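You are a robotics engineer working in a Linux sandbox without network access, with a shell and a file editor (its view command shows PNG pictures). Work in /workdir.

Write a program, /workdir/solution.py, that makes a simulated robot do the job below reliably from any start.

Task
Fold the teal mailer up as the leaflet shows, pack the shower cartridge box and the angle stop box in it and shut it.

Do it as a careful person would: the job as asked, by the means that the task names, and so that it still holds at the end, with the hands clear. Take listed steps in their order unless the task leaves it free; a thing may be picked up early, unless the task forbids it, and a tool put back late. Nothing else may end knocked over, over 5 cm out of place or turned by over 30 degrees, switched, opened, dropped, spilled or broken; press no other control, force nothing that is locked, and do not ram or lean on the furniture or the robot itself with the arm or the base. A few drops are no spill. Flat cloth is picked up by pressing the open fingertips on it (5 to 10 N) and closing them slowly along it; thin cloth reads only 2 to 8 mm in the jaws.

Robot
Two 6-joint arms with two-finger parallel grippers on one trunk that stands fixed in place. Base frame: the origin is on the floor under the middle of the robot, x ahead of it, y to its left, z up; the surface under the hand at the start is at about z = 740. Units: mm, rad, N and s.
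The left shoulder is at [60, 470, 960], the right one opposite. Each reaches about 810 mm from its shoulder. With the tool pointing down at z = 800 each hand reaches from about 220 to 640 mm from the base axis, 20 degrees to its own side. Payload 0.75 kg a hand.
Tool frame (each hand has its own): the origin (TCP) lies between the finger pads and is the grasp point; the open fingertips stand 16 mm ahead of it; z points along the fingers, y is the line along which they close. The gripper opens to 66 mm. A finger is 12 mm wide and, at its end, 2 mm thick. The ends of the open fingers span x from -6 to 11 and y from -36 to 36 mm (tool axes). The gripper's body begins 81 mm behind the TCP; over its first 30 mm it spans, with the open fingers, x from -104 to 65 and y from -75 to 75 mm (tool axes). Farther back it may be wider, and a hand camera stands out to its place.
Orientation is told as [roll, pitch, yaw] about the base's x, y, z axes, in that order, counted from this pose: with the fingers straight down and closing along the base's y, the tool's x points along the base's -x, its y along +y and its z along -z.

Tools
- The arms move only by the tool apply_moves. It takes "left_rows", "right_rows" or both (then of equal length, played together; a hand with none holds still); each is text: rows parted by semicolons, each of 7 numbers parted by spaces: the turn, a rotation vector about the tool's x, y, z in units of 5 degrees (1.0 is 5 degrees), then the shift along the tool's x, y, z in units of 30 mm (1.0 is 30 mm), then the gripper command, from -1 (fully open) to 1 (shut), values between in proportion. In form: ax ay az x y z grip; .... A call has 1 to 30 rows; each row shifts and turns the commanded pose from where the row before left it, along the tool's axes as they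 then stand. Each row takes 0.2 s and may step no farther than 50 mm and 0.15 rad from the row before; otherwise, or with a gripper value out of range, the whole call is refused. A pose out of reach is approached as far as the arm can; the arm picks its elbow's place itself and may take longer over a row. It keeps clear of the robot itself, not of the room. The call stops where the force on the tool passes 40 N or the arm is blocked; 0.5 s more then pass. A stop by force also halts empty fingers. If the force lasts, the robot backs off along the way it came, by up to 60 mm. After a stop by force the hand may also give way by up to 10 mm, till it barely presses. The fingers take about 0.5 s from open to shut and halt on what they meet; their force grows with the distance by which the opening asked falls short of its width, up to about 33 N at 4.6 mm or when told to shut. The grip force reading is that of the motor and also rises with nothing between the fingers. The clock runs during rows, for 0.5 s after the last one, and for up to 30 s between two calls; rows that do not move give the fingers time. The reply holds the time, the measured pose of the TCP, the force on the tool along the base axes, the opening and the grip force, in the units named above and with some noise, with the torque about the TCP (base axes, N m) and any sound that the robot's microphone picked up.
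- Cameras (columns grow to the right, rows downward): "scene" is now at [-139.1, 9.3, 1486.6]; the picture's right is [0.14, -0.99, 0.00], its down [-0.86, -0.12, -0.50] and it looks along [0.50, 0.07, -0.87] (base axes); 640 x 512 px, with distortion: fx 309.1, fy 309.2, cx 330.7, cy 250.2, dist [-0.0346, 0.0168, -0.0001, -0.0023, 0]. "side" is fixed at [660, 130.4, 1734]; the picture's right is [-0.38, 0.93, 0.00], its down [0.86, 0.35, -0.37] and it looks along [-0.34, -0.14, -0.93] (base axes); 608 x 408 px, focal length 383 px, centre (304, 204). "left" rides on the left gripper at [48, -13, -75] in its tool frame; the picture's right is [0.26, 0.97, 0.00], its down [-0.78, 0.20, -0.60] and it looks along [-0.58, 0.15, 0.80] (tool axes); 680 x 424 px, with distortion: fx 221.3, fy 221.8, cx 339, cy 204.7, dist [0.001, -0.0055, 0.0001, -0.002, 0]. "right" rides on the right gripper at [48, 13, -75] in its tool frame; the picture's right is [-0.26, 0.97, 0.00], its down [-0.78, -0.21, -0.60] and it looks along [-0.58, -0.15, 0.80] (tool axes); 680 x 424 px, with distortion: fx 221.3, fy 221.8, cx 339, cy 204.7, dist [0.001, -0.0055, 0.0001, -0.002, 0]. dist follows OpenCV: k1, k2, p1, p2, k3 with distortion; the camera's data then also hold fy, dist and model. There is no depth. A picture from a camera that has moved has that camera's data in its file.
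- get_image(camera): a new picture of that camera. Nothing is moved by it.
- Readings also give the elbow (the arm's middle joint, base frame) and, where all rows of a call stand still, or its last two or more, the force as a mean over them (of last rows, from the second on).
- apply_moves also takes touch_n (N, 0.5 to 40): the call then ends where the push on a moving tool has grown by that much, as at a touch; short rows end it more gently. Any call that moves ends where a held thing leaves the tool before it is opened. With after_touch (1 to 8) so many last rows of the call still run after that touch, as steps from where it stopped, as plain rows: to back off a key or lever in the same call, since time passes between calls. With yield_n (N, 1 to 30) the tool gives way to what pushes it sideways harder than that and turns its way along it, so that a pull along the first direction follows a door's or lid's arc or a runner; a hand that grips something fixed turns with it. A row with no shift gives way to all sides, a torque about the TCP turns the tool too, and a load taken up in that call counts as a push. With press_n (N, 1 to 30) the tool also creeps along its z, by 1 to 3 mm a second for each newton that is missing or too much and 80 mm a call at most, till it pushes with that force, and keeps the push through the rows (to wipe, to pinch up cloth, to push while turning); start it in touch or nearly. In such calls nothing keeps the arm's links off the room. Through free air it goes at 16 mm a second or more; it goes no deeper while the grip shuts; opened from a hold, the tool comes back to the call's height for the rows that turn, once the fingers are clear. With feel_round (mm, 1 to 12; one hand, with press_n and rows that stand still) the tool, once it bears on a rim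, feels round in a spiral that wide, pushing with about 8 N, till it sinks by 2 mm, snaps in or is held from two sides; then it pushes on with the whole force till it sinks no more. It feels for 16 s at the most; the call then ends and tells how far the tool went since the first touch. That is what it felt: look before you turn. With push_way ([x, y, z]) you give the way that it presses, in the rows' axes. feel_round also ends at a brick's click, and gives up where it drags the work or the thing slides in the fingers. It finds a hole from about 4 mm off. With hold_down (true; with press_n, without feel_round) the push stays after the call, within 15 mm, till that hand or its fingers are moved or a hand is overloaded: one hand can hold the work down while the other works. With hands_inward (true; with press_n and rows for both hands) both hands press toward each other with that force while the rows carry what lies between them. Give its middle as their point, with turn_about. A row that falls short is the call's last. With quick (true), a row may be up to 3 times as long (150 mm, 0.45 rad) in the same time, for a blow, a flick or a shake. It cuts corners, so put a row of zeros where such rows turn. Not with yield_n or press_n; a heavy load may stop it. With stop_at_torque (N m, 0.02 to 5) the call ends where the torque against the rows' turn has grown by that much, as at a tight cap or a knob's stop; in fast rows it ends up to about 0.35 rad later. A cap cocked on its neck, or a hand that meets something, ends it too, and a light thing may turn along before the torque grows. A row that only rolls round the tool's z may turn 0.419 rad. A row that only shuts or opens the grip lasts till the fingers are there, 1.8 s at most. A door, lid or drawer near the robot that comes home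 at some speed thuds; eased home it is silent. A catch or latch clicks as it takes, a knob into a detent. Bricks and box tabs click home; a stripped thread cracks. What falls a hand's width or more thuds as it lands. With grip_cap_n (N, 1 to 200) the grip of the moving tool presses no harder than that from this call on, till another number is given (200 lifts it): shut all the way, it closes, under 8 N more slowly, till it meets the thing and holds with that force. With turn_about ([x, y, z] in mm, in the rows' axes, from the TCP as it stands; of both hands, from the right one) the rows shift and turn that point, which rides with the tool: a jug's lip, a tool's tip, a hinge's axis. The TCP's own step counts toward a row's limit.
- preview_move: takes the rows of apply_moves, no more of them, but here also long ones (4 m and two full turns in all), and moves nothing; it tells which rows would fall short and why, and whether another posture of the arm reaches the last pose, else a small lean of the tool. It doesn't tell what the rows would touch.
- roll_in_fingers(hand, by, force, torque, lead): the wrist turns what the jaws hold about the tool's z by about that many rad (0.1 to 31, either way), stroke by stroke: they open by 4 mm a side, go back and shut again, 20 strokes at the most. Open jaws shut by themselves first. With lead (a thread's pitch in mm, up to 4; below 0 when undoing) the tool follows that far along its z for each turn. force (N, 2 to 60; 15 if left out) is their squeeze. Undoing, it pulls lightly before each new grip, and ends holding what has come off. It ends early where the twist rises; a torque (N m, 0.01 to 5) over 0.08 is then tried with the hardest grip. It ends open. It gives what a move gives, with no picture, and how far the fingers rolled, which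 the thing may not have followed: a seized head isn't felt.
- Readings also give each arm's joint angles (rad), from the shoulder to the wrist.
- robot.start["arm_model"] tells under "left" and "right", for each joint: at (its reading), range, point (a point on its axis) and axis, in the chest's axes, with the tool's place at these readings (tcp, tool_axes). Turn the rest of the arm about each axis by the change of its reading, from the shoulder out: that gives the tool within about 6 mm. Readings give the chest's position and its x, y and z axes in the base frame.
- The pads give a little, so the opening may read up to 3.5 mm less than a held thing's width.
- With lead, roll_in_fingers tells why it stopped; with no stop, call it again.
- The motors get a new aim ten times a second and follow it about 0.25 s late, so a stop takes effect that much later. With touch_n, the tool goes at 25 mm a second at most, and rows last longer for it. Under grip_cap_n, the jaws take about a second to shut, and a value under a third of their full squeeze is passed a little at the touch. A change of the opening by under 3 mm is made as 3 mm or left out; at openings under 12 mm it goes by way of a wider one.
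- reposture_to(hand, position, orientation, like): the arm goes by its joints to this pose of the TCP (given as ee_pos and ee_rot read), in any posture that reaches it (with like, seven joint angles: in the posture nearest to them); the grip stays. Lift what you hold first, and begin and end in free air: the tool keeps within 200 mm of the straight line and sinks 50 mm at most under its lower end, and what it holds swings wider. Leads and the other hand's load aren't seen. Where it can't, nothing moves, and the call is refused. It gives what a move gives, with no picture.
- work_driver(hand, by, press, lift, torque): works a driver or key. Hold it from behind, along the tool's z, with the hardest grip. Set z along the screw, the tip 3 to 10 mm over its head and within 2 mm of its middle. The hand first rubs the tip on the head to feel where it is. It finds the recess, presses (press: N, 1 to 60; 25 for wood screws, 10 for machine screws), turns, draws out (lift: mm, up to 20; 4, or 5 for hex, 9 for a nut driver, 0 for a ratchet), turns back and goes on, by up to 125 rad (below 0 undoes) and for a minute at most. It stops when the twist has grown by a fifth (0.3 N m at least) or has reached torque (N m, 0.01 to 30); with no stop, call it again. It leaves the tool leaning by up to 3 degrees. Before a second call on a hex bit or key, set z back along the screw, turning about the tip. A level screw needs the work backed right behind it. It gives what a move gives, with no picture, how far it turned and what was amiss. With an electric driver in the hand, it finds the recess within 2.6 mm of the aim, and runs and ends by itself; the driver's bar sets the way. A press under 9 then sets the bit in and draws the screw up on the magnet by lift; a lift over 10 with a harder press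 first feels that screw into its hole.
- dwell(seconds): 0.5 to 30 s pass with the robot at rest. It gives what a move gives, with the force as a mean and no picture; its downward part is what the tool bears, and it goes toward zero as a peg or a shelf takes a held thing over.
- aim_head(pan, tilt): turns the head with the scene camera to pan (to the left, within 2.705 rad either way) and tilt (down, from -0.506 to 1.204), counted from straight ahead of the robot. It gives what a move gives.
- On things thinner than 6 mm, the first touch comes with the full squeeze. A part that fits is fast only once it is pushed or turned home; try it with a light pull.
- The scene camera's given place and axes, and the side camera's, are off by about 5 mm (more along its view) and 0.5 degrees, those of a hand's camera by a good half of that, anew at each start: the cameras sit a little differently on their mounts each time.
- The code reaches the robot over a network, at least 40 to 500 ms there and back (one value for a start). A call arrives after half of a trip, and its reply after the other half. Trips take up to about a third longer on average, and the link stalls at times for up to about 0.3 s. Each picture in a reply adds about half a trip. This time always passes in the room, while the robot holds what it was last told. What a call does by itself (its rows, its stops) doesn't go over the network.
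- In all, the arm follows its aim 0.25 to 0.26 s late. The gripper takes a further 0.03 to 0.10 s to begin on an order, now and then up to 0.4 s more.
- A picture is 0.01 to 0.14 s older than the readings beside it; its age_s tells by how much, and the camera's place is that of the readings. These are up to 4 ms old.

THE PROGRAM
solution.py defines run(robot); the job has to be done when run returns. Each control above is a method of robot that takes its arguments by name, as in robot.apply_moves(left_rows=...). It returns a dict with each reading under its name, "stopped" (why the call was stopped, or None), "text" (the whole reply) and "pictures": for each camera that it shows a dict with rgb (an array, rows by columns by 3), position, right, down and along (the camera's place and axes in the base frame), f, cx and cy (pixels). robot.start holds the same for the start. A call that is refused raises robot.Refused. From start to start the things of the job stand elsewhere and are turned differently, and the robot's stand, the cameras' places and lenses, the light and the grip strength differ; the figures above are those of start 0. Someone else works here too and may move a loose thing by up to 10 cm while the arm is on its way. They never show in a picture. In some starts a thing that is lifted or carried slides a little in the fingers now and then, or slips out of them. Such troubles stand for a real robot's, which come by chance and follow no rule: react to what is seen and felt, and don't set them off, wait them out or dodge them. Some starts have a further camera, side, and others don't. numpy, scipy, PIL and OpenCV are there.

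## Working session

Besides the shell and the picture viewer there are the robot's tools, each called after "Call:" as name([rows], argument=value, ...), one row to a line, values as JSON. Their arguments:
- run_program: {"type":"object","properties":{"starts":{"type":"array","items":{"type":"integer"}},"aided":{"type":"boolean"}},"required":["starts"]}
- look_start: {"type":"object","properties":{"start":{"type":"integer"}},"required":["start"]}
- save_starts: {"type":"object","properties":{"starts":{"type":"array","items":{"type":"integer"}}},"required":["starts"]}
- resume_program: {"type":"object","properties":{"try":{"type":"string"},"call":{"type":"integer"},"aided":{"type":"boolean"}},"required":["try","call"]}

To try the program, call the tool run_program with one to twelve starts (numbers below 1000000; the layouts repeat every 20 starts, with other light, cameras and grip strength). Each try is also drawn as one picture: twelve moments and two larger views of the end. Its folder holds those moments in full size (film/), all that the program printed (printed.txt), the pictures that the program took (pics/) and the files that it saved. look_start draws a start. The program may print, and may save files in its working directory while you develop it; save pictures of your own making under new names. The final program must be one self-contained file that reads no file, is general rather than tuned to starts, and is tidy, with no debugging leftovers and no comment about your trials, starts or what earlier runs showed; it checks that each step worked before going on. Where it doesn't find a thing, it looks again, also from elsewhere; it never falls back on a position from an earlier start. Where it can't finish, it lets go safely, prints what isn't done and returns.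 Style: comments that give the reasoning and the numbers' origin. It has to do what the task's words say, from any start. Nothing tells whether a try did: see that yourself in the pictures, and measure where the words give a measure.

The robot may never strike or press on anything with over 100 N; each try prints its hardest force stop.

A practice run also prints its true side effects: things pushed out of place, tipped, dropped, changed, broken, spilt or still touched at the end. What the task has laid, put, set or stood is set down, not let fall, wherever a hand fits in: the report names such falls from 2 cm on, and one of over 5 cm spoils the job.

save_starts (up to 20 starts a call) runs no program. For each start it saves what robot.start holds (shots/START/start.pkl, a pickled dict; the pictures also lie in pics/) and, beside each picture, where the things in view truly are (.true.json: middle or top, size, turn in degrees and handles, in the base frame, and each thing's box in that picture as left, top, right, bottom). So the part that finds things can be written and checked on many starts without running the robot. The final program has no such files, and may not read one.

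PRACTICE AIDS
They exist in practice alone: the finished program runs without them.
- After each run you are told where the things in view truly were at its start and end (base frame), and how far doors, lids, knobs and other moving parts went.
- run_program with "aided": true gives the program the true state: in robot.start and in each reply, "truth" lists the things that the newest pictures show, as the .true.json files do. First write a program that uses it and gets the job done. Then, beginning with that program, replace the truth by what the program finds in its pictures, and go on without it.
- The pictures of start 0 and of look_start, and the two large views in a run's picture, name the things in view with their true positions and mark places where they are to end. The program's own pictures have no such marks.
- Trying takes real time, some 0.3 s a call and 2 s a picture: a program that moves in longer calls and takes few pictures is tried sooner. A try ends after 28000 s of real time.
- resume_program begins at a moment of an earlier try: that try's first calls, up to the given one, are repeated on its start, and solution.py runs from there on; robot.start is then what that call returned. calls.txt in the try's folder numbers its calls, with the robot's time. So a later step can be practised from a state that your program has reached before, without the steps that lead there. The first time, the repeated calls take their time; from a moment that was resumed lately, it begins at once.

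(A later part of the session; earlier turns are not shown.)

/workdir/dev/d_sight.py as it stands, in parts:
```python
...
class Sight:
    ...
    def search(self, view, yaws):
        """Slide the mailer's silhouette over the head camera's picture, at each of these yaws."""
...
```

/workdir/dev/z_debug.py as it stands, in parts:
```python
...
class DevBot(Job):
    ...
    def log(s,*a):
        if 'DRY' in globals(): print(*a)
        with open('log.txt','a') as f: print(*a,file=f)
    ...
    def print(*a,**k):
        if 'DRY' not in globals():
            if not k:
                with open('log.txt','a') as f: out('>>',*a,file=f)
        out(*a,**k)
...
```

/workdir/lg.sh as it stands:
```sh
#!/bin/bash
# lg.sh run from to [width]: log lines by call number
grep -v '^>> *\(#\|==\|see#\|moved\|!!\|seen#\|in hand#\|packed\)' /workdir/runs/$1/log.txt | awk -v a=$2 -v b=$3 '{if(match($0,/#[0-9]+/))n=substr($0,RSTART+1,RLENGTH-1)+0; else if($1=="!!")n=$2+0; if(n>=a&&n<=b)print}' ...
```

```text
truly, parts that move: teal mailer right outer wall turns from 90 (shut) to 0 (open) degrees: -0 at the start, -0.1 to 96.2 on the way, 89.5 at the end; teal mailer right wall top turns from 90 (shut) to 0 (open) degrees: -0 at the start, -0 to 98.6 on the way, 93.9 at the end; teal mailer right inner wall turns from 90 (shut) to 0 (open) degrees: 0 at the start, 0 to 111.3 on the way, 85.3 at the end; teal mailer right front ear turns from 90 (shut) to 0 (open) degrees: -0 at the start, -3 to 146.1 on the way, 89.4 at the end; teal mailer right back ear turns from 90 (shut) to 0 (open) degrees: 0 at the start, -0.2 to 148.8 on the way, 89.4 at the end; teal mailer left front ear turns from 90 (shut) to 0 (open) degrees: -0 at the start, -3 to 150.9 on the way, 89.4 at the end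; teal mailer left inner wall turns from 90 (shut) to 0 (open) degrees: 0 at the start, 0 to 108.9 on the way, 84.4 at the end; teal mailer left wall top turns from 90 (shut) to 0 (open) degrees: -0 at the start, -0.1 to 98.3 on the way, 94.8 at the end
#486 shutting the lid: rr=94 ir=85 back=91 lid=46 (360 3 741 y-93 t0)
#530 shutting the lid: front=89 lid=89 tuck=91 (360 3 741 y-94 t0)
END 531 or=90 rr=94 ir=85 fer=89 ber=89 fel=89 il=84 rl=95 ol=90 front=89 back=91 wr=91 bel=89 wl=91 lid=89 tuck=91 M=(360 3 741 y-94 t0)

start 310: the program ran to its end; ended at 1037 s after 427 calls; force stops 0; side effects: none; picture: runs/059_start310/film.png
truly, at the start (base frame, mm): teal mailer middle [417.0, -20.0, 741.0], turned -149.0 degrees; shower cartridge box middle [569.0, 288.0, 757.0], turned -104.0 degrees; teal mailer inside top [420.0, -24.0, 743.0], turned -149.0 degrees; angle stop box middle [447.0, -310.0, 756.0], turned 75.0 degrees; teal mailer right lid wing middle [412.0, -203.0, 741.0], turned to 0.0 degrees (shut 90.0, open 0.0); teal mailer right back ear middle [361.0, -143.0, 741.0], turned to 0.0 degrees (shut 90.0, open 0.0); teal mailer right outer wall middle [316.0, -82.0, 741.0], turned to -0.0 degrees (shut 90.0, open 0.0); teal mailer right wall top middle [291.0, -97.0, 741.0], turned to 0.0 degrees (shut 90.0, open 0.0); teal mailer lid middle [497.0, -150.0, 741.0], turned to -0.0 degrees (shut 90.0, open 0.0); teal mailer right inner wall middle [267.0, -112.0, 741.0], turned to 0.0 degrees (shut 90.0, open 0.0); teal mailer back wall middle [458.0, -86.0, 741.0], turned to -0.0 degrees (shut 90.0, open 0.0); teal mailer tuck flap middle [534.0, -212.0, 741.0], turned to -0.0 degrees (shut 90.0, open 0.0); teal mailer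 front wall middle [378.0, 45.0, 741.0], turned to 0.0 degrees (shut 90.0, open 0.0); teal mailer right front ear middle [282.0, -14.0, 741.0], turned to -0.0 degrees (shut 90.0, open 0.0); teal mailer left front ear middle [474.0, 103.0, 741.0], turned to -0.0 degrees (shut 90.0, open 0.0); teal mailer left lid wing middle [583.0, -99.0, 741.0], turned to 0.0 degrees (shut 90.0, open 0.0)
truly, at the end (base frame, mm): teal mailer middle [362.0, 8.0, 741.0], turned -93.0 degrees; shower cartridge box middle [494.0, 339.0, 757.0], turned 1.0 degrees; teal mailer inside top [366.0, 8.0, 743.0], turned -93.0 degrees; angle stop box middle [496.0, -370.0, 756.0], turned 0.0 degrees; teal mailer right inner wall middle [357.0, -99.0, 805.0], turned to 78.0 degrees (shut 90.0, open 0.0); teal mailer right lid wing middle [427.0, -95.0, 842.0], turned to -1.5 degrees (shut 90.0, open 0.0); teal mailer right wall top middle [356.0, -116.0, 786.0], turned to 5.9 degrees (shut 90.0, open 0.0); teal mailer left lid wing middle [437.0, 105.0, 842.0], turned to 0.3 degrees (shut 90.0, open 0.0); teal mailer left front ear middle [333.0, 104.0, 769.0], turned to 78.7 degrees (shut 90.0, open 0.0); teal mailer right front ear middle [325.0, -81.0, 769.0], turned to 86.1 degrees (shut 90.0, open 0.0); teal mailer right outer wall middle [357.0, -100.0, 762.0], turned to 54.4 degrees (shut 90.0, open 0.0); teal mailer right back ear middle [391.0, -84.0, 769.0], turned to 86.8 degrees (shut 90.0, open 0.0); teal mailer left back ear middle [401.0, 99.0, 769.0], turned to 83.4 degrees (shut 90.0, open 0.0); teal mailer left wall top middle [370.0, 156.0, 742.0], turned to 0.2 degrees (shut 90.0, open 0.0); teal mailer left outer wall middle [368.0, 127.0, 742.0], turned to 0.9 degrees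 (shut 90.0, open 0.0); teal mailer left inner wall middle [371.0, 184.0, 743.0], turned to 0.2 degrees (shut 90.0, open 0.0)
truly, parts that move: teal mailer right lid wing turns from 90 (shut) to 0 (open) degrees: 0 at the start, -3.6 to 6.6 on the way, -1.5 at the end; teal mailer right back ear turns from 90 (shut) to 0 (open) degrees: 0 at the start, -1.1 to 150.9 on the way, 86.8 at the end; teal mailer right outer wall turns from 90 (shut) to 0 (open) degrees: -0 at the start, -0.1 to 94.9 on the way, 54.4 at the end; teal mailer right wall top turns from 90 (shut) to 0 (open) degrees: 0 at the start, -0.1 to 17 on the way, 5.9 at the end; teal mailer lid turns from 90 (shut) to 0 (open) degrees: -0 at the start, -5.3 to 6.5 on the way, -0.9 at the end; teal mailer right inner wall turns from 90 (shut) to 0 (open) degrees: 0 at the start, 0 to 135.9 on the way, 78 at the end; teal mailer back wall turns from 90 (shut) to 0 (open) degrees: -0 at the start, -0 to 93.9 on the way, 87.7 at the end; teal mailer tuck flap turns from 90 (shut) to 0 (open) degrees: -0 at the start, -0 to -0 on the way, -0 at the end
TROUBLE rolling the right inner wall in did not work ['fold_box:1788', 'fold_side:1768', 'step:1726', 'repeat:1709']
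#397 rolling the right inner wall in: back=92 front=91 fel=78 bel=81 (362 9 741 y-93 t0)
#427 rolling the right inner wall in: ber=87 back=88 front=88 fel=79 bel=83 (362 8 741 y-93 t0)
END 427 wr=-2 ber=87 or=54 rr=6 lid=-1 ir=78 back=88 front=88 fer=86 fel=79 ol=1 bel=83 M=(362 8 741 y-93 t0)

start 311: the program ran to its end; ended at 2419 s after 954 calls; force stops 0; side effects: none; picture: runs/059_start311/film.png
truly, at the start (base frame, mm): teal mailer middle [326.0, -75.0, 741.0], turned -74.0 degrees; shower cartridge box middle [273.0, 240.0, 757.0], turned -54.0 degrees; teal mailer inside top [329.0, -73.0, 743.0], turned -74.0 degrees; angle stop box middle [273.0, -314.0, 756.0], turned -64.0 degrees; teal mailer right inner wall middle [375.0, -243.0, 741.0], turned to 0.0 degrees (shut 90.0, open 0.0); teal mailer right wall top middle [367.0, -217.0, 741.0], turned to -0.0 degrees (shut 90.0, open 0.0); teal mailer right outer wall middle [359.0, -189.0, 741.0], turned to -0.0 degrees (shut 90.0, open 0.0); teal mailer right front ear middle [284.0, -203.0, 741.0], turned to -0.0 degrees (shut 90.0, open 0.0); teal mailer right back ear middle [429.0, -161.0, 741.0], turned to 0.0 degrees (shut 90.0, open 0.0); teal mailer left back ear middle [367.0, 54.0, 741.0], turned to 0.0 degrees (shut 90.0, open 0.0); teal mailer right lid wing middle [501.0, -128.0, 741.0], turned to 0.0 degrees (shut 90.0, open 0.0); teal mailer left wall top middle [284.0, 67.0, 741.0], turned to -0.0 degrees (shut 90.0, open 0.0); teal mailer left inner wall middle [277.0, 94.0, 741.0], turned to 0.0 degrees (shut 90.0, open 0.0); teal mailer left outer wall middle [292.0, 40.0, 741.0], turned to -0.0 degrees (shut 90.0, open 0.0); teal mailer front wall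 middle [252.0, -96.0, 741.0], turned to 0.0 degrees (shut 90.0, open 0.0); teal mailer left lid wing middle [445.0, 64.0, 741.0], turned to 0.0 degrees (shut 90.0, open 0.0)
truly, at the end (base frame, mm): teal mailer middle [367.0, 6.0, 741.0], turned -96.0 degrees; shower cartridge box middle [372.0, 37.0, 760.0], turned -101.0 degrees; teal mailer inside top [371.0, 6.0, 743.0], turned -96.0 degrees; angle stop box middle [367.0, -31.0, 759.0], turned 174.0 degrees; teal mailer right lid wing middle [357.0, -75.0, 807.0], turned to 91.4 degrees (shut 90.0, open 0.0); teal mailer left lid wing middle [374.0, 87.0, 807.0], turned to 91.5 degrees (shut 90.0, open 0.0); teal mailer right wall top middle [357.0, -84.0, 792.0], turned to 94.7 degrees (shut 90.0, open 0.0); teal mailer left wall top middle [376.0, 96.0, 792.0], turned to 94.8 degrees (shut 90.0, open 0.0); teal mailer tuck flap middle [315.0, 12.0, 847.0], turned to 45.5 degrees (shut 90.0, open 0.0); teal mailer right outer wall middle [357.0, -87.0, 767.0], turned to 89.5 degrees (shut 90.0, open 0.0); teal mailer right inner wall middle [358.0, -80.0, 767.0], turned to 84.5 degrees (shut 90.0, open 0.0); teal mailer right front ear middle [329.0, -80.0, 765.0], turned to 89.4 degrees (shut 90.0, open 0.0); teal mailer left front ear middle [348.0, 99.0, 765.0], turned to 89.4 degrees (shut 90.0, open 0.0); teal mailer right back ear middle [386.0, -86.0, 765.0], turned to 89.4 degrees (shut 90.0, open 0.0); teal mailer left outer wall middle [377.0, 99.0, 767.0], turned to 89.5 degrees (shut 90.0, open 0.0); teal mailer left inner wall middle [376.0, 92.0, 767.0], turned to 84.4 degrees (shut 90.0, open 0.0)
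truly, parts that move: teal mailer right inner wall turns from 90 (shut) to 0 (open) degrees: 0 at the start, 0 to 109.7 on the way, 84.5 at the end; teal mailer right wall top turns from 90 (shut) to 0 (open) degrees: -0 at the start, -0 to 98.8 on the way, 94.7 at the end; teal mailer right outer wall turns from 90 (shut) to 0 (open) degrees: -0 at the start, -0.1 to 94.3 on the way, 89.5 at the end; teal mailer right front ear turns from 90 (shut) to 0 (open) degrees: -0 at the start, -0.3 to 148.4 on the way, 89.4 at the end; teal mailer right back ear turns from 90 (shut) to 0 (open) degrees: 0 at the start, 0 to 146 on the way, 89.4 at the end; teal mailer left back ear turns from 90 (shut) to 0 (open) degrees: 0 at the start, -0.6 to 144.5 on the way, 89.4 at the end; teal mailer right lid wing turns from 90 (shut) to 0 (open) degrees: 0 at the start, -1 to 152.4 on the way, 91.4 at the end; teal mailer left wall top turns from 90 (shut) to 0 (open) degrees: -0 at the start, -0 to 98.4 on the way, 94.8 at the end
TROUBLE shutting the lid did not work ['shut_box:1826', 'step:1726', 'repeat:1709']
#912 putting the mailer back: ir=84 rr=95 (353 10 741 y-88 t0)
#954 shutting the lid:  (367 6 741 y-96 t0)
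END 954 ir=84 rr=95 or=90 fer=89 ber=89 bel=89 wr=91 rl=95 il=84 ol=90 front=91 wl=92 fel=89 back=91 lid=53 tuck=46 M=(367 6 741 y-96 t0)

start 314: the program ran to its end; ended at 2841 s after 1092 calls; force stops 1, the hardest at 49 N; side effects: none; picture: runs/059_start314/film.png
truly, at the start (base frame, mm): teal mailer middle [356.0, 101.0, 741.0], turned 138.0 degrees; shower cartridge box middle [375.0, 328.0, 757.0], turned 42.0 degrees; teal mailer inside top [353.0, 98.0, 743.0], turned 138.0 degrees; angle stop box middle [331.0, -380.0, 756.0], turned -178.0 degrees; teal mailer lid middle [255.0, -13.0, 741.0], turned to -0.0 degrees (shut 90.0, open 0.0); teal mailer left lid wing middle [329.0, -80.0, 741.0], turned to 0.0 degrees (shut 90.0, open 0.0); teal mailer tuck flap middle [207.0, -66.0, 741.0], turned to -0.0 degrees (shut 90.0, open 0.0); teal mailer back wall middle [305.0, 43.0, 741.0], turned to -0.0 degrees (shut 90.0, open 0.0); teal mailer left back ear middle [389.0, -30.0, 741.0], turned to 0.0 degrees (shut 90.0, open 0.0); teal mailer right lid wing middle [179.0, 53.0, 741.0], turned to 0.0 degrees (shut 90.0, open 0.0); teal mailer right front ear middle [323.0, 232.0, 741.0], turned to -0.0 degrees (shut 90.0, open 0.0); teal mailer right back ear middle [222.0, 119.0, 741.0], turned to 0.0 degrees (shut 90.0, open 0.0); teal mailer left outer wall middle [445.0, 22.0, 741.0], turned to -0.0 degrees (shut 90.0, open 0.0); teal mailer left wall top middle [466.0, 2.0, 741.0], turned to -0.0 degrees (shut 90.0, open 0.0); teal mailer right outer wall middle [267.0, 180.0, 741.0], turned to -0.0 degrees (shut 90.0, open 0.0); teal mailer right wall top middle [246.0, 199.0, 741.0], turned to 0.0 degrees (shut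 90.0, open 0.0)
truly, at the end (base frame, mm): teal mailer middle [337.0, -30.0, 742.0], turned -68.0 degrees; shower cartridge box middle [297.0, -12.0, 760.0], turned -69.0 degrees; teal mailer inside top [340.0, -29.0, 743.0], turned -68.0 degrees; angle stop box middle [336.0, -83.0, 759.0], turned 22.0 degrees; teal mailer tuck flap middle [293.0, -49.0, 854.0], turned to 44.6 degrees (shut 90.0, open 0.0); teal mailer right lid wing middle [368.0, -106.0, 811.0], turned to 90.9 degrees (shut 90.0, open 0.0); teal mailer right wall top middle [371.0, -114.0, 792.0], turned to 95.0 degrees (shut 90.0, open 0.0); teal mailer left lid wing middle [306.0, 46.0, 811.0], turned to 90.5 degrees (shut 90.0, open 0.0); teal mailer right front ear middle [344.0, -125.0, 765.0], turned to 89.4 degrees (shut 90.0, open 0.0); teal mailer lid middle [348.0, -26.0, 824.0], turned to 49.8 degrees (shut 90.0, open 0.0); teal mailer right outer wall middle [372.0, -117.0, 767.0], turned to 89.5 degrees (shut 90.0, open 0.0); teal mailer left wall top middle [303.0, 53.0, 792.0], turned to 93.8 degrees (shut 90.0, open 0.0); teal mailer right inner wall middle [369.0, -110.0, 767.0], turned to 84.2 degrees (shut 90.0, open 0.0); teal mailer right back ear middle [398.0, -103.0, 765.0], turned to 89.4 degrees (shut 90.0, open 0.0); teal mailer left back ear middle [330.0, 64.0, 765.0], turned to 89.4 degrees (shut 90.0, open 0.0); teal mailer front wall middle [289.0, -50.0, 767.0], turned to 90.4 degrees (shut 90.0, open 0.0)
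truly, parts that move: teal mailer lid turns from 90 (shut) to 0 (open) degrees: -0 at the start, -6 to 86.4 on the way, 49.8 at the end; teal mailer left lid wing turns from 90 (shut) to 0 (open) degrees: 0 at the start, -1.1 to 151.7 on the way, 90.5 at the end; teal mailer tuck flap turns from 90 (shut) to 0 (open) degrees: -0 at the start, -17.6 to 94.9 on the way, 44.6 at the end; teal mailer back wall turns from 90 (shut) to 0 (open) degrees: -0 at the start, -0 to 91.5 on the way, 90.6 at the end; teal mailer left back ear turns from 90 (shut) to 0 (open) degrees: 0 at the start, -1.4 to 143.5 on the way, 89.4 at the end; teal mailer right lid wing turns from 90 (shut) to 0 (open) degrees: 0 at the start, 0 to 151.6 on the way, 90.9 at the end; teal mailer right front ear turns from 90 (shut) to 0 (open) degrees: -0 at the start, -2 to 145.8 on the way, 89.4 at the end; teal mailer right back ear turns from 90 (shut) to 0 (open) degrees: 0 at the start, -1.3 to 148.1 on the way, 89.4 at the end
left hand cannot reach [209.  67. 827.]
putting the mailer back: the left hand cannot reach [209.  67. 827.]
putting the mailer back did not work
shutting the lid: stopped in row 7 (left hand): the force on the tool passed its limit at 49 N (the readings are from after the stop); the commanded pose is now the measured one
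putting the mailer back: a move fell short
putting the mailer back: a move fell short
putting the mailer back: a move fell short
putting the mailer back: a move fell short
putting the mailer back did not work
shutting the lid: the fingers do not find the rim
putting the mailer back: a move fell short
putting the mailer back: a move fell short
putting the mailer back: a move fell short
putting the mailer back: a move fell short
putting the mailer back did not work
putting the mailer back: a move fell short
putting the mailer back: a move fell short
putting the mailer back: a move fell short
putting the mailer back: a move fell short
putting the mailer back did not work
putting the mailer back: the left hand cannot reach [227. 122. 854.]
putting the mailer back: the left hand cannot reach [227. 122. 854.]
putting the mailer back: the left hand cannot reach [227. 122. 854.]
putting the mailer back: the left hand cannot reach [227. 122. 854.]
putting the mailer back did not work
shutting the lid: a move fell short
a move fell short
a move fell short
putting the mailer back: the left hand cannot reach [251.  94. 854.]
putting the mailer back: the left hand cannot reach [252.  94. 854.]
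putting the mailer back: the left hand cannot reach [251.  94. 854.]
putting the mailer back: the left hand cannot reach [251.  95. 854.]
putting the mailer back did not work
shutting the lid: a move fell short
a move fell short
a move fell short
a move fell short
putting the mailer back: the left hand cannot reach [273.  52. 814.]
putting the mailer back: the left hand cannot reach [274.  52. 814.]
putting the mailer back: the left hand cannot reach [274.  52. 814.]
putting the mailer back: the left hand cannot reach [274.  52. 814.]
putting the mailer back did not work
shutting the lid: a move fell short
a move fell short
a move fell short
TROUBLE shutting the lid did not work ['shut_box:1826', 'step:1726', 'repeat:1709']
#1073 putting the mailer back:  (337 -32 742 y-68 t0)
#1092 shutting the lid:  (337 -30 742 y-68 t0)
END 1092 lid=50 wl=90 tuck=45 back=91 bel=89 wr=91 fer=89 ber=89 ol=90 rl=94 or=90 rr=95 ir=84 front=90 fel=89 il=85 M=(337 -30 742 y-68 t0)

start 316: the program ran to its end; ended at 898 s after 366 calls; force stops 0; side effects: none; picture: runs/059_start316/film.png
truly, at the start (base frame, mm): teal mailer middle [424.0, -81.0, 741.0], turned 118.0 degrees; shower cartridge box middle [331.0, 225.0, 757.0], turned 151.0 degrees; teal mailer inside top [420.0, -83.0, 743.0], turned 118.0 degrees; angle stop box middle [532.0, -380.0, 756.0], turned 94.0 degrees; teal mailer right inner wall middle [340.0, 74.0, 741.0], turned to 0.0 degrees (shut 90.0, open 0.0); teal mailer right wall top middle [353.0, 49.0, 741.0], turned to 0.0 degrees (shut 90.0, open 0.0); teal mailer right outer wall middle [367.0, 24.0, 741.0], turned to -0.0 degrees (shut 90.0, open 0.0); teal mailer right front ear middle [437.0, 54.0, 741.0], turned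 to -0.0 degrees (shut 90.0, open 0.0); teal mailer right back ear middle [304.0, -18.0, 741.0], turned to 0.0 degrees (shut 90.0, open 0.0); teal mailer right lid wing middle [241.0, -66.0, 741.0], turned to 0.0 degrees (shut 90.0, open 0.0); teal mailer left back ear middle [411.0, -215.0, 741.0], turned to 0.0 degrees (shut 90.0, open 0.0); teal mailer left inner wall middle [507.0, -235.0, 741.0], turned to -0.0 degrees (shut 90.0, open 0.0); teal mailer left wall top middle [494.0, -211.0, 741.0], turned to -0.0 degrees (shut 90.0, open 0.0); teal mailer left lid wing middle [337.0, -242.0, 741.0], turned to 0.0 degrees (shut 90.0, open 0.0); teal mailer front wall middle [491.0, -44.0, 741.0], turned to 0.0 degrees (shut 90.0, open 0.0); teal mailer left outer wall middle [480.0, -185.0, 741.0], turned to -0.0 degrees (shut 90.0, open 0.0)
truly, at the end (base frame, mm): teal mailer middle [361.0, -9.0, 741.0], turned -89.0 degrees; shower cartridge box middle [496.0, 331.0, 757.0], turned -179.0 degrees; teal mailer inside top [365.0, -9.0, 743.0], turned -89.0 degrees; angle stop box middle [494.0, -379.0, 756.0], turned 0.0 degrees; teal mailer right wall top middle [362.0, -157.0, 742.0], turned to -0.1 degrees (shut 90.0, open 0.0); teal mailer right outer wall middle [362.0, -128.0, 742.0], turned to 0.0 degrees (shut 90.0, open 0.0); teal mailer left wall top middle [359.0, 139.0, 742.0], turned to -0.0 degrees (shut 90.0, open 0.0); teal mailer left outer wall middle [359.0, 110.0, 742.0], turned to 0.0 degrees (shut 90.0, open 0.0); teal mailer left inner wall middle [359.0, 167.0, 742.0], turned to 0.0 degrees (shut 90.0, open 0.0); teal mailer right front ear middle [286.0, -122.0, 743.0], turned to 0.0 degrees (shut 90.0, open 0.0); teal mailer right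 inner wall middle [363.0, -185.0, 742.0], turned to 0.0 degrees (shut 90.0, open 0.0); teal mailer left front ear middle [284.0, 103.0, 743.0], turned to 0.0 degrees (shut 90.0, open 0.0); teal mailer left back ear middle [435.0, 104.0, 742.0], turned to 0.0 degrees (shut 90.0, open 0.0); teal mailer right back ear middle [438.0, -120.0, 742.0], turned to 0.0 degrees (shut 90.0, open 0.0); teal mailer front wall middle [284.0, -10.0, 743.0], turned to 2.5 degrees (shut 90.0, open 0.0); teal mailer back wall middle [438.0, -8.0, 742.0], turned to 0.0 degrees (shut 90.0, open 0.0)
truly, parts that move: teal mailer right inner wall turns from 90 (shut) to 0 (open) degrees: 0 at the start, 0 to 0 on the way, 0 at the end; teal mailer right wall top turns from 90 (shut) to 0 (open) degrees: 0 at the start, -0.1 to 0 on the way, -0.1 at the end; teal mailer right outer wall turns from 90 (shut) to 0 (open) degrees: -0 at the start, -0 to -0 on the way, 0 at the end; teal mailer right front ear turns from 90 (shut) to 0 (open) degrees: -0 at the start, -0 to -0 on the way, 0 at the end; teal mailer right back ear turns from 90 (shut) to 0 (open) degrees: 0 at the start, 0 to 0 on the way, 0 at the end; teal mailer right lid wing turns from 90 (shut) to 0 (open) degrees: 0 at the start, 0 to 0 on the way, 0 at the end; teal mailer left back ear turns from 90 (shut) to 0 (open) degrees: 0 at the start, 0 to 0 on the way, 0 at the end; teal mailer left inner wall turns from 90 (shut) to 0 (open) degrees: -0 at the start, -0 to -0 on the way, 0 at the end
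TROUBLE lifting the front wall did not work ['fold_box:1780', 'step:1726', 'repeat:1709']
#343 putting the mailer back: M=(363 -8 742 y-89 M=(363 -8 742 y-89 t0)
#366 lifting the front wall: front=2 (361 -9 741 y-89 t0)
END 366 front=2 M=(361 -9 741 y-89 t0)
```

```bash
cd /workdir && ls runs | tail -13
grep '^==' runs/059_start316/log.txt | cut -c1-120 | tail -16; grep 'pinch w' runs/059_start316/log.txt | cut -c1-200
```

```text
058_start219
059_start200
059_start201
059_start206
059_start218
059_start302
059_start303
059_start307
059_start308
059_start310
059_start311
059_start314
059_start316
== #101 placing the blank: M=(397 6 742 y167 M=(397 6 742 y167 t0)
== #112 placing the blank: M=(376 7 y-150 M=(376 7 742 y-150 t0)
== #123 placing the blank: M=(339 -34 y-105 M=(339 -34 742 y-105 t0)
== #133 placing the blank: M=(359 -4 y-90 M=(359 -4 742 y-90 t0)
== #153 lifting the front wall: M=(357 741 M=(357 -4 741 y-90 t0)
== #174 lifting the front wall: M=(355 M=(355 -4 741 y-90 t0)
== #197 lifting the front wall: M=(353 -3 742 M=(353 -3 742 y-90 t0)
== #219 lifting the front wall: M=(350 -4 741 M=(350 -4 741 y-90 t0)
== #228 putting the mailer back: M=(359 -5 742 M=(359 -5 742 y-90 t0)
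== #248 lifting the front wall: M=(358 741 M=(358 -5 741 y-90 t0)
== #269 lifting the front wall: M=(357 M=(357 -5 741 y-90 t0)
== #291 lifting the front wall: M=(355 -4 M=(355 -4 741 y-90 t0)
== #313 lifting the front wall: M=(354 M=(354 -4 741 y-90 t0)
== #334 lifting the front wall: M=(352 M=(352 -4 741 y-90 t0)
== #343 putting the mailer back: M=(363 -8 742 y-89 M=(363 -8 742 y-89 t0)
== #366 lifting the front wall: front=2 (361 -9 741 y-89 t0)
#147 pinch w55.7/56.5 F13 | 10:front=10 M=(358 -3 741 y-90 t0) w-1 20:front=0 M=(357 -4 742 y-90 t0) w-12 M=(357 -4 741 y-90 t0)
#168 pinch w53.8/56.4 F14 | 11:front=9 M=(356 -3 741 y-90 t0) w-3 21:front=0 M=(355 -4 742 y-90 t0) w-12 M=(355 -4 741 y-90 t0)
#191 pinch w55.1/56.5 F14 | 11:front=9 M=(354 -3 741 y-90 t0) w-2 21:front=0 M=(353 -3 742 y-90 t0) w-11 
#213 pinch w57.2/56.4 F13 | 11:front=10 M=(352 -3 741 y-90 t0) w1 21:front=0 M=(350 -4 741 y-90 t0) w-11 
#242 pinch w56.0/56.4 F16 | 11:front=10 M=(358 -5 741 y-90 t0) w-0 21:front=0 M=(358 -5 742 y-90 t0) w-11 M=(358 -5 741 y-90 t0)
#263 pinch w54.0/56.5 F15 | 11:front=9 M=(357 -5 741 y-90 t0) w-2 21:front=0 M=(357 -5 742 y-90 t0) w-12 M=(357 -5 741 y-90 t0)
#285 pinch w54.5/56.5 F16 | 11:front=10 M=(356 -4 741 y-90 t0) w-2 21:front=0 M=(355 -4 742 y-90 t0) w-11 M=(355 -4 741 y-90 t0)
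#307 pinch w55.1/56.5 F15 | 11:front=10 M=(354 -4 741 y-90 t0) w-2 21:front=0 M=(354 -4 742 y-90 t0) w-12 M=(354 -4 741 y-90 t0)
#328 pinch w56.0/56.4 F14 | 11:front=10 M=(353 -4 741 y-90 t0) w-0 21:front=0 M=(352 -4 742 y-90 t0) w-10 M=(352 -4 741 y-90 t0)
#360 pinch w56.6/56.5 F14 | 11:front=10 M=(362 -8 741 y-89 t0) w0 21:front=14 w-0 30:front=2 M=(361 -9 742 y-89 t0) w-11 M=(361 -9 741 y-89 t0)
```

```bash
cd /workdir && for r in runs/059_*; do echo "$r: $(grep '^==' $r/log.txt | sed 's/^== #[0-9]* //; s/:.*//' | uniq -c | awk '$1>1{$1=$1; printf "%s; ", $0}')"; done; echo; n=$(grep '^==.*raising the right outer' runs/059_start310/log.txt | head -1 | sed 's/== #\([0-9]*\).*/\1/'); ./lg.sh 059_start310 $((n-12)) $((n+34)) 200
```

```text
runs/059_start200: 2 placing the blank; 2 lifting the front wall; 3 shutting the lid; 
runs/059_start201: 3 placing the blank; 2 lifting the front wall; 4 putting the mailer back; 2 putting the mailer back; 2 shutting the lid; 
runs/059_start206: 3 placing the blank; 2 lifting the front wall; 2 shutting the lid; 
runs/059_start218: 5 placing the blank; 2 lifting the front wall; 3 shutting the lid; 
runs/059_start302: 2 placing the blank; 7 lifting the front wall; 3 shutting the lid; 2 putting the mailer back; 2 shutting the lid; 2 putting the mailer back; 3 shutting the lid; 
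runs/059_start303: 3 placing the blank; 2 lifting the front wall; 2 lifting the back wall; 3 shutting the lid; 2 putting the mailer back; 6 shutting the lid; 
runs/059_start307: 5 placing the blank; 2 lifting the front wall; 3 lifting the edge of the left side; 3 shutting the lid; 
runs/059_start308: 2 lifting the front wall; 3 shutting the lid; 
runs/059_start310: 3 placing the blank; 2 lifting the front wall; 4 rolling the right inner wall in; 
runs/059_start311: 2 placing the blank; 3 lifting the front wall; 3 shutting the lid; 2 shutting the lid; 
runs/059_start314: 4 placing the blank; 2 lifting the front wall; 2 shutting the lid; 4 putting the mailer back; 4 putting the mailer back; 4 putting the mailer back; 4 putting the mailer back; 4 putting the mailer back; 4 putting the mailer back; 4 putting the mailer back; 
runs/059_start316: 5 placing the blank; 4 lifting the front wall; 5 lifting the front wall; 

#289 under r[180.9 -8.6 2.2] e[0.1 1.4 -0.3] F[4 -2 5] or=1 rr=1 ir=10 back=72 M=(365 12 741 y-93 t0)
#290 side 30 r[160.7 -9.2 52.4] e[0.4 0.8 -1.3] F[1 -1 -6] l[-45.2 -23.4 3.9] e[-0.2 -1.4 0.9] F[-3 -2 20] or=29 rr=7 ir=19
#291 side 64 r[120.6 -10.3 82.4] e[0.2 -0.3 0.4] F[2 0 -2] l[-45.1 -23.4 3.9] e[-0.1 -1.4 0.9] F[-4 -3 20] or=63
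#292 side 97 r[73.4 -10. 80.8] e[1.8 -0. -2.9] F[5 -4 2] l[-45.1 -23.3 3.9] e[-0.1 -1.3 0.9] F[-5 -2 22] ber=103 or=94 rr=12 ir=23 fer=107
#295 side ber=90 or=54 rr=1 ir=12 fer=86
 see#300 slr 568 0.91 d(0.1 -5.2 -0.0) ir=7/12
== #300 raising the right outer wall: or=54 rr=1 ir=12 back=72 (365 12 741 y-93 t0)
#305 on ears l[-92.4 1.9 50.4] e[-1.3 -0. -2.5] F[-3 -3 13] front=78 fel=87 bel=87
#306 ears held l[-92.2 1.9 49.9] e[-1.1 0.5 -2.1] F[-3 -1 14] w59.3 back=76 front=80 M=(365 12 742 y-93 t0)
#307 ears held l[-91.8 0.9 48.9] e[-0.8 -0.1 -2.] F[-2 -2 13] w51.8 lid=0 back=81 front=82 fel=86 M=(365 12 741 y-93 t0)
#312 roll [90. 11.4 16.7] r[111.9 -22.1 74.3] e[0.3 0.9 -2.6] F[5 -1 2] l[-91.6 0.7 49.] e[-0.5 -0.2 -2.] F[-3 -2 14] w52.1 or=90 rr=9 ir=20 back=82 fer=90 fel=87 M=(365 12 742 y-93 t0)
#313 ears held l[-91.5 0.6 48.] e[-0.4 0.1 -2.] F[-3 -1 16] w44.9 ber=91 rr=10 back=86 front=86 fer=91 fel=86 M=(365 12 741 y-93 t0)
#314 ears held l[-91.6 0.2 46.4] e[-0.6 0.2 -2.6] F[0 1 11] w35.8 wr=-4 ber=90 ir=21 back=92 front=91 fer=90 bel=86 M=(365 12 742 y-93 t0)
#315 roll [90 90 25] r[78.5 -21.2 35.4] e[1.4 1.8 -3.] F[3 -2 2] w38.2 l[-91.5 0.6 46.3] e[-0.4 0.6 -2.8] F[0 0 12] w35.0 wr=-3 or=87 rr=17 ir=111 front=92 fer=89 M=(365 12 741 y-93 t0)
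#316 roll [90 97 50] r[80.7 -20.4 29.7] e[-1.1 2.6 1.6] F[8 -4 8] w29.3 l[-91.5 0.6 46.2] e[-0.4 0.5 -2.9] F[2 3 11] w35.0 ber=89 or=89 rr=6 lid=-5 ir=136
#317 low r[78.7 -21.6 14.2] e[0.7 1.4 -2.5] F[6 -2 3] w36.7 or=86 lid=-1 ir=128
#318 shut r[80.1 -22. 11.] e[-6.9 1. 0.] F[-11 5 -3] w33.6 or=87 rr=3 ir=134 fel=84 bel=85 M=(364 10 742 y-93 t0)
#319 shut r[81.4 -22.3 10.1] e[-5.6 0.7 -0.9] F[-10 4 -4] w32.4 or=88 rr=2 ir=136 fel=83 M=(363 9 742 y-92 t0)
#320 level r[82.9 -25.1 10.] e[-7.1 -2.1 -1.] F[-11 4 -4] w33.4 rr=6 ir=132 fel=81 bel=83 M=(361 7 742 y-93 t1)
#321 seat r[83.3 -25.3 6.5] e[-6.7 -2.3 -2.5] F[-7 2 6] w32.4 rr=7 ir=133 fel=80 ol=1 bel=81 M=(361 7 741 y-93 t0)
#322 seat r[83.7 -26.1 3.4] e[-6.3 -3.1 -3.6] F[-5 -1 9] w31.9 rr=10 ir=132 fel=79 bel=80
#323 seat r[83.6 -26.1 3.4] e[-6.4 -3.1 -1.6] F[-3 -2 14] w31.7 ir=131
#324 seat r[83.6 -26.1 3.4] e[-6.4 -3.1 -0.6] F[-6 0 14] w31.7 
#325 soft r[83.6 -26. 3.3] e[-6.4 -3. -0.7] F[-6 0 15] w31.7 
#326 open r[83.8 -25.1 4.] e[-6.2 -2.1 -0.] F[-2 -1 -1] w31.7 fel=78 M=(362 6 742 y-92 t0)
#327 open r[87.5 -22. 4.4] e[-2.5 1. 0.4] F[0 -1 -1] w49.9 or=72 rr=5 ir=83
 see#333 slr 528 0.87 d(-0.3 -5.4 -0.8) ber=66/89 ir=75/78 back=79/92 front=82/92 fer=72/86 fel=87/79
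== #333 rolling the right inner wall in: wr=-1 ber=89 rr=5 lid=-1 ir=78 back=92 front=92 fel=79 ol=1 bel=81 (362 7 741 y-92 t0)
```

```bash
cd /workdir && cat > /tmp/ears.py <<'EOF'
import re,glob,sys
for r in sorted(glob.glob('/workdir/runs/05[89]_*')):
    L=open(r+'/log.txt').read().split('\n');cur={};out=[];on=False;see=''
    for l in L:
        if l.startswith('#') or l.startswith('=='):
            for k,v in re.findall(r' (front|back|rr|ir|fel|bel)=(-?\d+)(?![/\d])',l): cur[k]=int(v)
        if 'see#' in l: see=l
        if 'raising the right outer' in l and not on: out.append('pre %d/%d %s'%(cur['front'],cur['back'],' '.join(re.findall(r'(?:front|back|fel|bel)=\S+',see))))
        if 'on ears' in l or 'ears held' in l:
            on=True
            p=re.search(r'l\[([^\]]*)\]',l).group(1).split();w=re.search(r' w([\d.]+)',l)
            out.append('w%s z%s %d/%d'%(w.group(1) if w else 66,p[2],cur['front'],cur['back']))
        if on and 'roll [90 90' in l: out.append('-> %d/%d rr=%d'%(cur['front'],cur['back'],cur['rr']));break
    print(r[-12:],' | '.join(out))
EOF
python3 /tmp/ears.py
```

```text
058_start200 pre 76/72  | w66 z50.1 77/70 | w58.0 z49.5 79/75 | w47.3 z48. 84/82 | w40.9 z47. 88/86 | w31.3 z45.5 92/92 | -> 92/92 rr=68
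058_start201 pre 76/71  | w66 z49.7 77/69 | w57.1 z49. 80/74 | w47.6 z47.9 83/80 | w39.3 z46.5 87/86 | w29.8 z45.2 91/90 | -> 91/90 rr=92
058_start204 pre 76/73  | w66 z50.2 77/72 | w56.1 z49.6 81/77 | w47.6 z48.3 85/82 | w39.5 z47. 89/87 | w30.2 z45.7 93/92 | -> 92/91 rr=67
058_start205 pre 76/70  | w66 z50. 76/68 | w56.3 z49.3 81/73 | w46.4 z48. 84/80 | w39.7 z47. 87/85 | w30.2 z45.3 92/91 | -> 92/90 rr=68
058_start206 pre 73/72 fel=91/88 | w66 z50.2 74/70 | w56.2 z49.5 79/74 | w46.4 z48.3 83/80 | w37.4 z46.8 87/86 | w28.0 z45. 92/91 | -> 92/91 rr=71
058_start209 pre 76/69 fel=90/88 | w66 z50.3 78/67 | w56.6 z49.8 80/71 | w46.8 z49. 83/78 | w38.1 z47.6 86/84 | w28.3 z45.7 91/90 | -> 91/91 rr=91
058_start212 pre 70/72  | w66 z50.9 74/70 | w56.3 z49.8 80/74 | w46.7 z48.9 84/80 | w38.4 z47.5 88/85 | w26.2 z45.5 93/92 | -> 92/92 rr=22
058_start213 pre 69/73  | w66 z51.8 71/73 | w55.9 z50.7 78/75 | w46.0 z49.1 85/79 | w36.1 z47.5 90/85 | w26.8 z46.1 93/91 | -> 92/90 rr=68
058_start215 pre 70/70  | w66 z49.5 70/70 | w56.2 z48.9 76/75 | w46.7 z47.7 81/80 | w37.6 z46.3 86/85 | w25.5 z44.1 92/92 | -> 92/92 rr=70
058_start217 pre 77/72  | w66 z49.8 78/72 | w55.4 z48.7 83/77 | w46.7 z47.7 86/82 | w38.4 z46.4 89/87 | w30.1 z45.2 93/90 | -> 92/91 rr=73
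058_start218 pre 80/72  | w61.9 z49.4 80/72 | w53.6 z48.6 81/76 | w46.0 z47.8 84/81 | w38.8 z47. 86/86 | w30.0 z45.7 89/90 | -> 90/90 rr=91
058_start219 pre 72/70  | w66 z50.3 73/69 | w56.7 z49.3 79/73 | w47.1 z48.6 83/79 | w37.8 z47. 88/85 | w26.4 z44.8 93/91 | -> 92/90 rr=71
059_start200 pre 73/71  | w66 z50.3 74/70 | w59.2 z49.7 78/73 | w49.1 z48.6 82/78 | w41.2 z47.4 86/83 | w32.2 z45.9 90/89 | -> 90/90 rr=92
059_start201 pre 72/68  | w66 z50.4 73/66 | w56.8 z49.8 78/70 | w47.7 z48.8 81/75 | w40.9 z48. 84/80 | w29.8 z46.1 89/88 | -> 89/88 rr=95
059_start206 pre 77/74  | w62.6 z49.5 78/74 | w55.3 z48.7 81/78 | w49.0 z48. 83/81 | w42.7 z46.9 86/85 | w36.4 z46.2 88/88 | -> 88/89 rr=94
059_start218 pre 74/73  | w66 z49.5 75/72 | w58.9 z49. 79/76 | w52.1 z48. 82/80 | w44.1 z46.8 86/85 | w38.0 z46. 89/88 | -> 90/88 rr=98
059_start302 pre 72/70  | w66 z50.8 74/67 | w57.7 z50.2 78/71 | w48.4 z49.8 81/76 | w40.0 z48.8 83/81 | w30.7 z47.1 83/85 | -> 83/86 rr=85
059_start303 pre 75/72  | w66 z49.8 76/70 | w59.5 z49.3 78/73 | w49.8 z48.4 82/78 | w44.0 z47.5 83/82 | w35.0 z46. 87/87 | -> 88/87 rr=95
059_start307 pre 74/71  | w66 z51.2 75/70 | w59.4 z50.8 78/72 | w50.4 z49.8 81/78 | w43.8 z49.2 84/82 | w34.2 z47.5 89/88 | -> 89/89 rr=94
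059_start308 pre 73/70  | w66 z50.2 74/69 | w57.4 z49.6 79/73 | w49.0 z48.5 82/78 | w40.6 z47.5 86/82 | w32.2 z46.3 90/87 | -> 90/88 rr=93
059_start310 pre 77/72  | w66 z50.4 78/72 | w59.3 z49.9 80/76 | w51.8 z48.9 82/81 | w44.9 z48. 86/86 | w35.8 z46.4 91/92 | -> 92/92 rr=17
059_start311 pre 79/69  | w66 z49.5 79/68 | w59.8 z49.2 80/71 | w50.0 z48.2 82/79 | w43.6 z47.1 85/84 | w37.1 z46.4 87/88 | -> 87/88 rr=91
059_start314 pre 75/72  | w66 z50. 76/71 | w59.5 z49.5 79/74 | w49.6 z48.4 83/81 | w43.6 z47.6 86/84 | w37.5 z46.4 90/88 | -> 90/89 rr=92
059_start316 
```

```bash
cd /workdir && for s in 311 314; do n=$(grep '^==.*shutting the lid' runs/059_start$s/log.txt | sed -n 2p | sed 's/== #\([0-9]*\).*/\1/'); echo "--- $s $n"; ./lg.sh 059_start$s $((n-2)) $((n+50)) 210; done
```

```text
--- 311 574
 see#574 slr 342 0.67 d(-3.4 2.4 -0.5)
== #574 shutting the lid: back=91 lid=48 (360 -8 742 y-89 t0)
#577 steady r[89.8 -22. 53.9] e[-1.8 -2. -0.1] F[-1 1 21] w45.7 M=(360 -8 741 y-89 t0)
#580 steer [52. 56.3] l[25.8 -27.2 94.1] e[0.1 -4.5 -6.2] F[8 7 0] w61.9 lid=60
#583 insisted l[24.6 -23.3 99.2] e[-1.1 -0.6 -1.] F[8 5 0] w61.9 lid=53 tuck=52
#584 steer [52 80] l[23.3 -23.6 91.] e[-2.4 -3.3 -4.3] F[7 4 0] w53.6 back=90 lid=59 tuck=65
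#587 steer [52 100] l[26.7 -17.8 93.8] e[1. -0.8 1.6] F[6 0 2] w46.4 back=88 lid=64 tuck=73 M=(361 -8 741 y-90 t0)
 moved 591 shower cartridge box [365.0, 24.0, 760.0] [379.0, 20.0, 760.0] -95.0 -101.0
#591 steer [54 121] l[25.4 -13.3 90.4] e[-0.3 0.5 2.3] F[4 -2 2] w38.2 or=89 wr=99 back=87 lid=68 tuck=77 M=(372 -11 741 y-96 t0)
#594 steer [61 121] l[25.4 -16. 81.7] e[-0.3 1.6 1.8] F[5 -2 2] w38.2 wr=106 lid=75 tuck=82
#597 steer [66 121] l[25.5 -17.5 79.8] e[-0.2 2.3 6.1] F[1 -3 4] w38.2 wr=108 lid=77 tuck=80
#600 insisted l[26.7 -18.6 77.7] e[1. 1.1 4.] F[-3 -5 8] w37.8 wr=109
#601 steer [72 119] l[27.1 -23.8 68.7] e[1.5 -1.8 2.6] F[0 -4 13] w38.2 front=91 tuck=81
#604 insisted l[27.1 -23.8 68.3] e[1.4 -1.8 2.2] F[-5 -9 8] w38.2 wr=110 tuck=82
#605 follow (72, 162, 10, 40, 3) l[26.5 -23.1 71.8] e[0.5 0.3 1.3] F[-4 -2 7] w39.2 tuck=69
#606 follow (72, 166, 0, 54, 3) l[25. -27.3 74.] e[-1. 7.2 -1.2] F[-3 -1 5] w54.7 wr=111 back=88 lid=76 tuck=57
#607 follow (75, 176, 0, 66.0, 3) l[20.9 -36.6 75.5] e[-5.1 14.6 0.8] F[5 8 4] wr=112 back=89 lid=75
#608 follow (79, 176, 0, 66.0, 4) l[20.9 -37.6 73.2] e[-5.1 14.9 3.5] F[0 3 15] wr=117 back=90 lid=76
#609 follow (83, 176, 0, 66.0, 5) l[20.9 -37.7 72.6] e[-5.1 15.9 7.9] F[-6 1 19] rr=96 wr=122
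#610 follow (86, 176, 0, 66.0, 5) l[21. -37.8 72.5] e[-5. 16.3 11.6] F[-9 0 20] lid=77
#612 off rr=95 wr=95 lid=51 M=(372 -12 741 y-96 t0)
 see#617 slr 384 0.69 d(-1.1 1.8 -0.9)
== #617 shutting the lid: front=91 back=90 tuck=57 (372 -12 742 y-96 t0)
 moved 623 teal mailer [372.0, -12.0, 741.0] [358.0, -3.0, 742.0] -96.0 -93.0
 moved 623 shower cartridge box [379.0, 19.0, 760.0] [363.0, 28.0, 760.0] -101.0 -98.0
 moved 623 angle stop box [373.0, -48.0, 759.0] [360.0, -40.0, 759.0] 172.0 175.0
#623 drag [-15.6 15.6 0.] 7 l[-88.3 -74.4 51.8] e[4.1 -9.5 -2.2] F[5 7 4] w15.1 r[78.9 -50.6 51.6] e[-2.9 -11.1 -2.4] F[0 0 6] w13.7 wr=92 ol=89 wl=92 M=(358 -3 742 y-93 t0)
--- 314 558
 see#558 slr 350 0.86 d(3.5 1.6 0.3) lid=14/11 wl=94/91
== #558 shutting the lid: lid=11 tuck=56 back=91 (281 -26 741 y-66 t0)
 reach ['touch_down:1000', 'fly:879', 'play:1873', 'play:841', 'plan:316'] [1.26, 0.25, 2.43, -2.91, 0.45, 3.0] left 0.0
>> putting the mailer back: the left hand cannot reach [208. 67. 827.]
 see#573 slr 347 0.87 d(3.7 1.4 0.1) lid=14/11 wl=93/91
== #573 putting the mailer back: (281 -26 741 y-66 t0)
 reach ['touch_down:1000', 'fly:879', 'play:1873', 'play:841', 'plan:316'] [1.26, 0.25, 2.43, -2.92, 0.45, 3.0] left 0.0
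>> putting the mailer back: the left hand cannot reach [209. 67. 827.]
 see#588 slr 357 0.89 d(3.8 1.4 0.2) lid=14/11 wl=93/91
== #588 putting the mailer back: (281 -26 741 y-66 t0)
 reach ['touch_down:1000', 'fly:879', 'play:1873', 'play:841', 'plan:316'] [1.26, 0.25, 2.43, -2.92, 0.45, 3.0] left 0.0
>> putting the mailer back: the left hand cannot reach [209. 67. 827.]
 see#603 slr 354 0.89 d(3.9 1.6 0.2) lid=14/11 wl=93/91
== #603 putting the mailer back: (281 -26 741 y-66 t0)
 reach ['touch_down:1000', 'fly:879', 'play:1873', 'play:841', 'plan:316'] [1.26, 0.25, 2.43, -2.92, 0.45, 3.0] left 0.0
>> putting the mailer back: the left hand cannot reach [209. 67. 827.]
```

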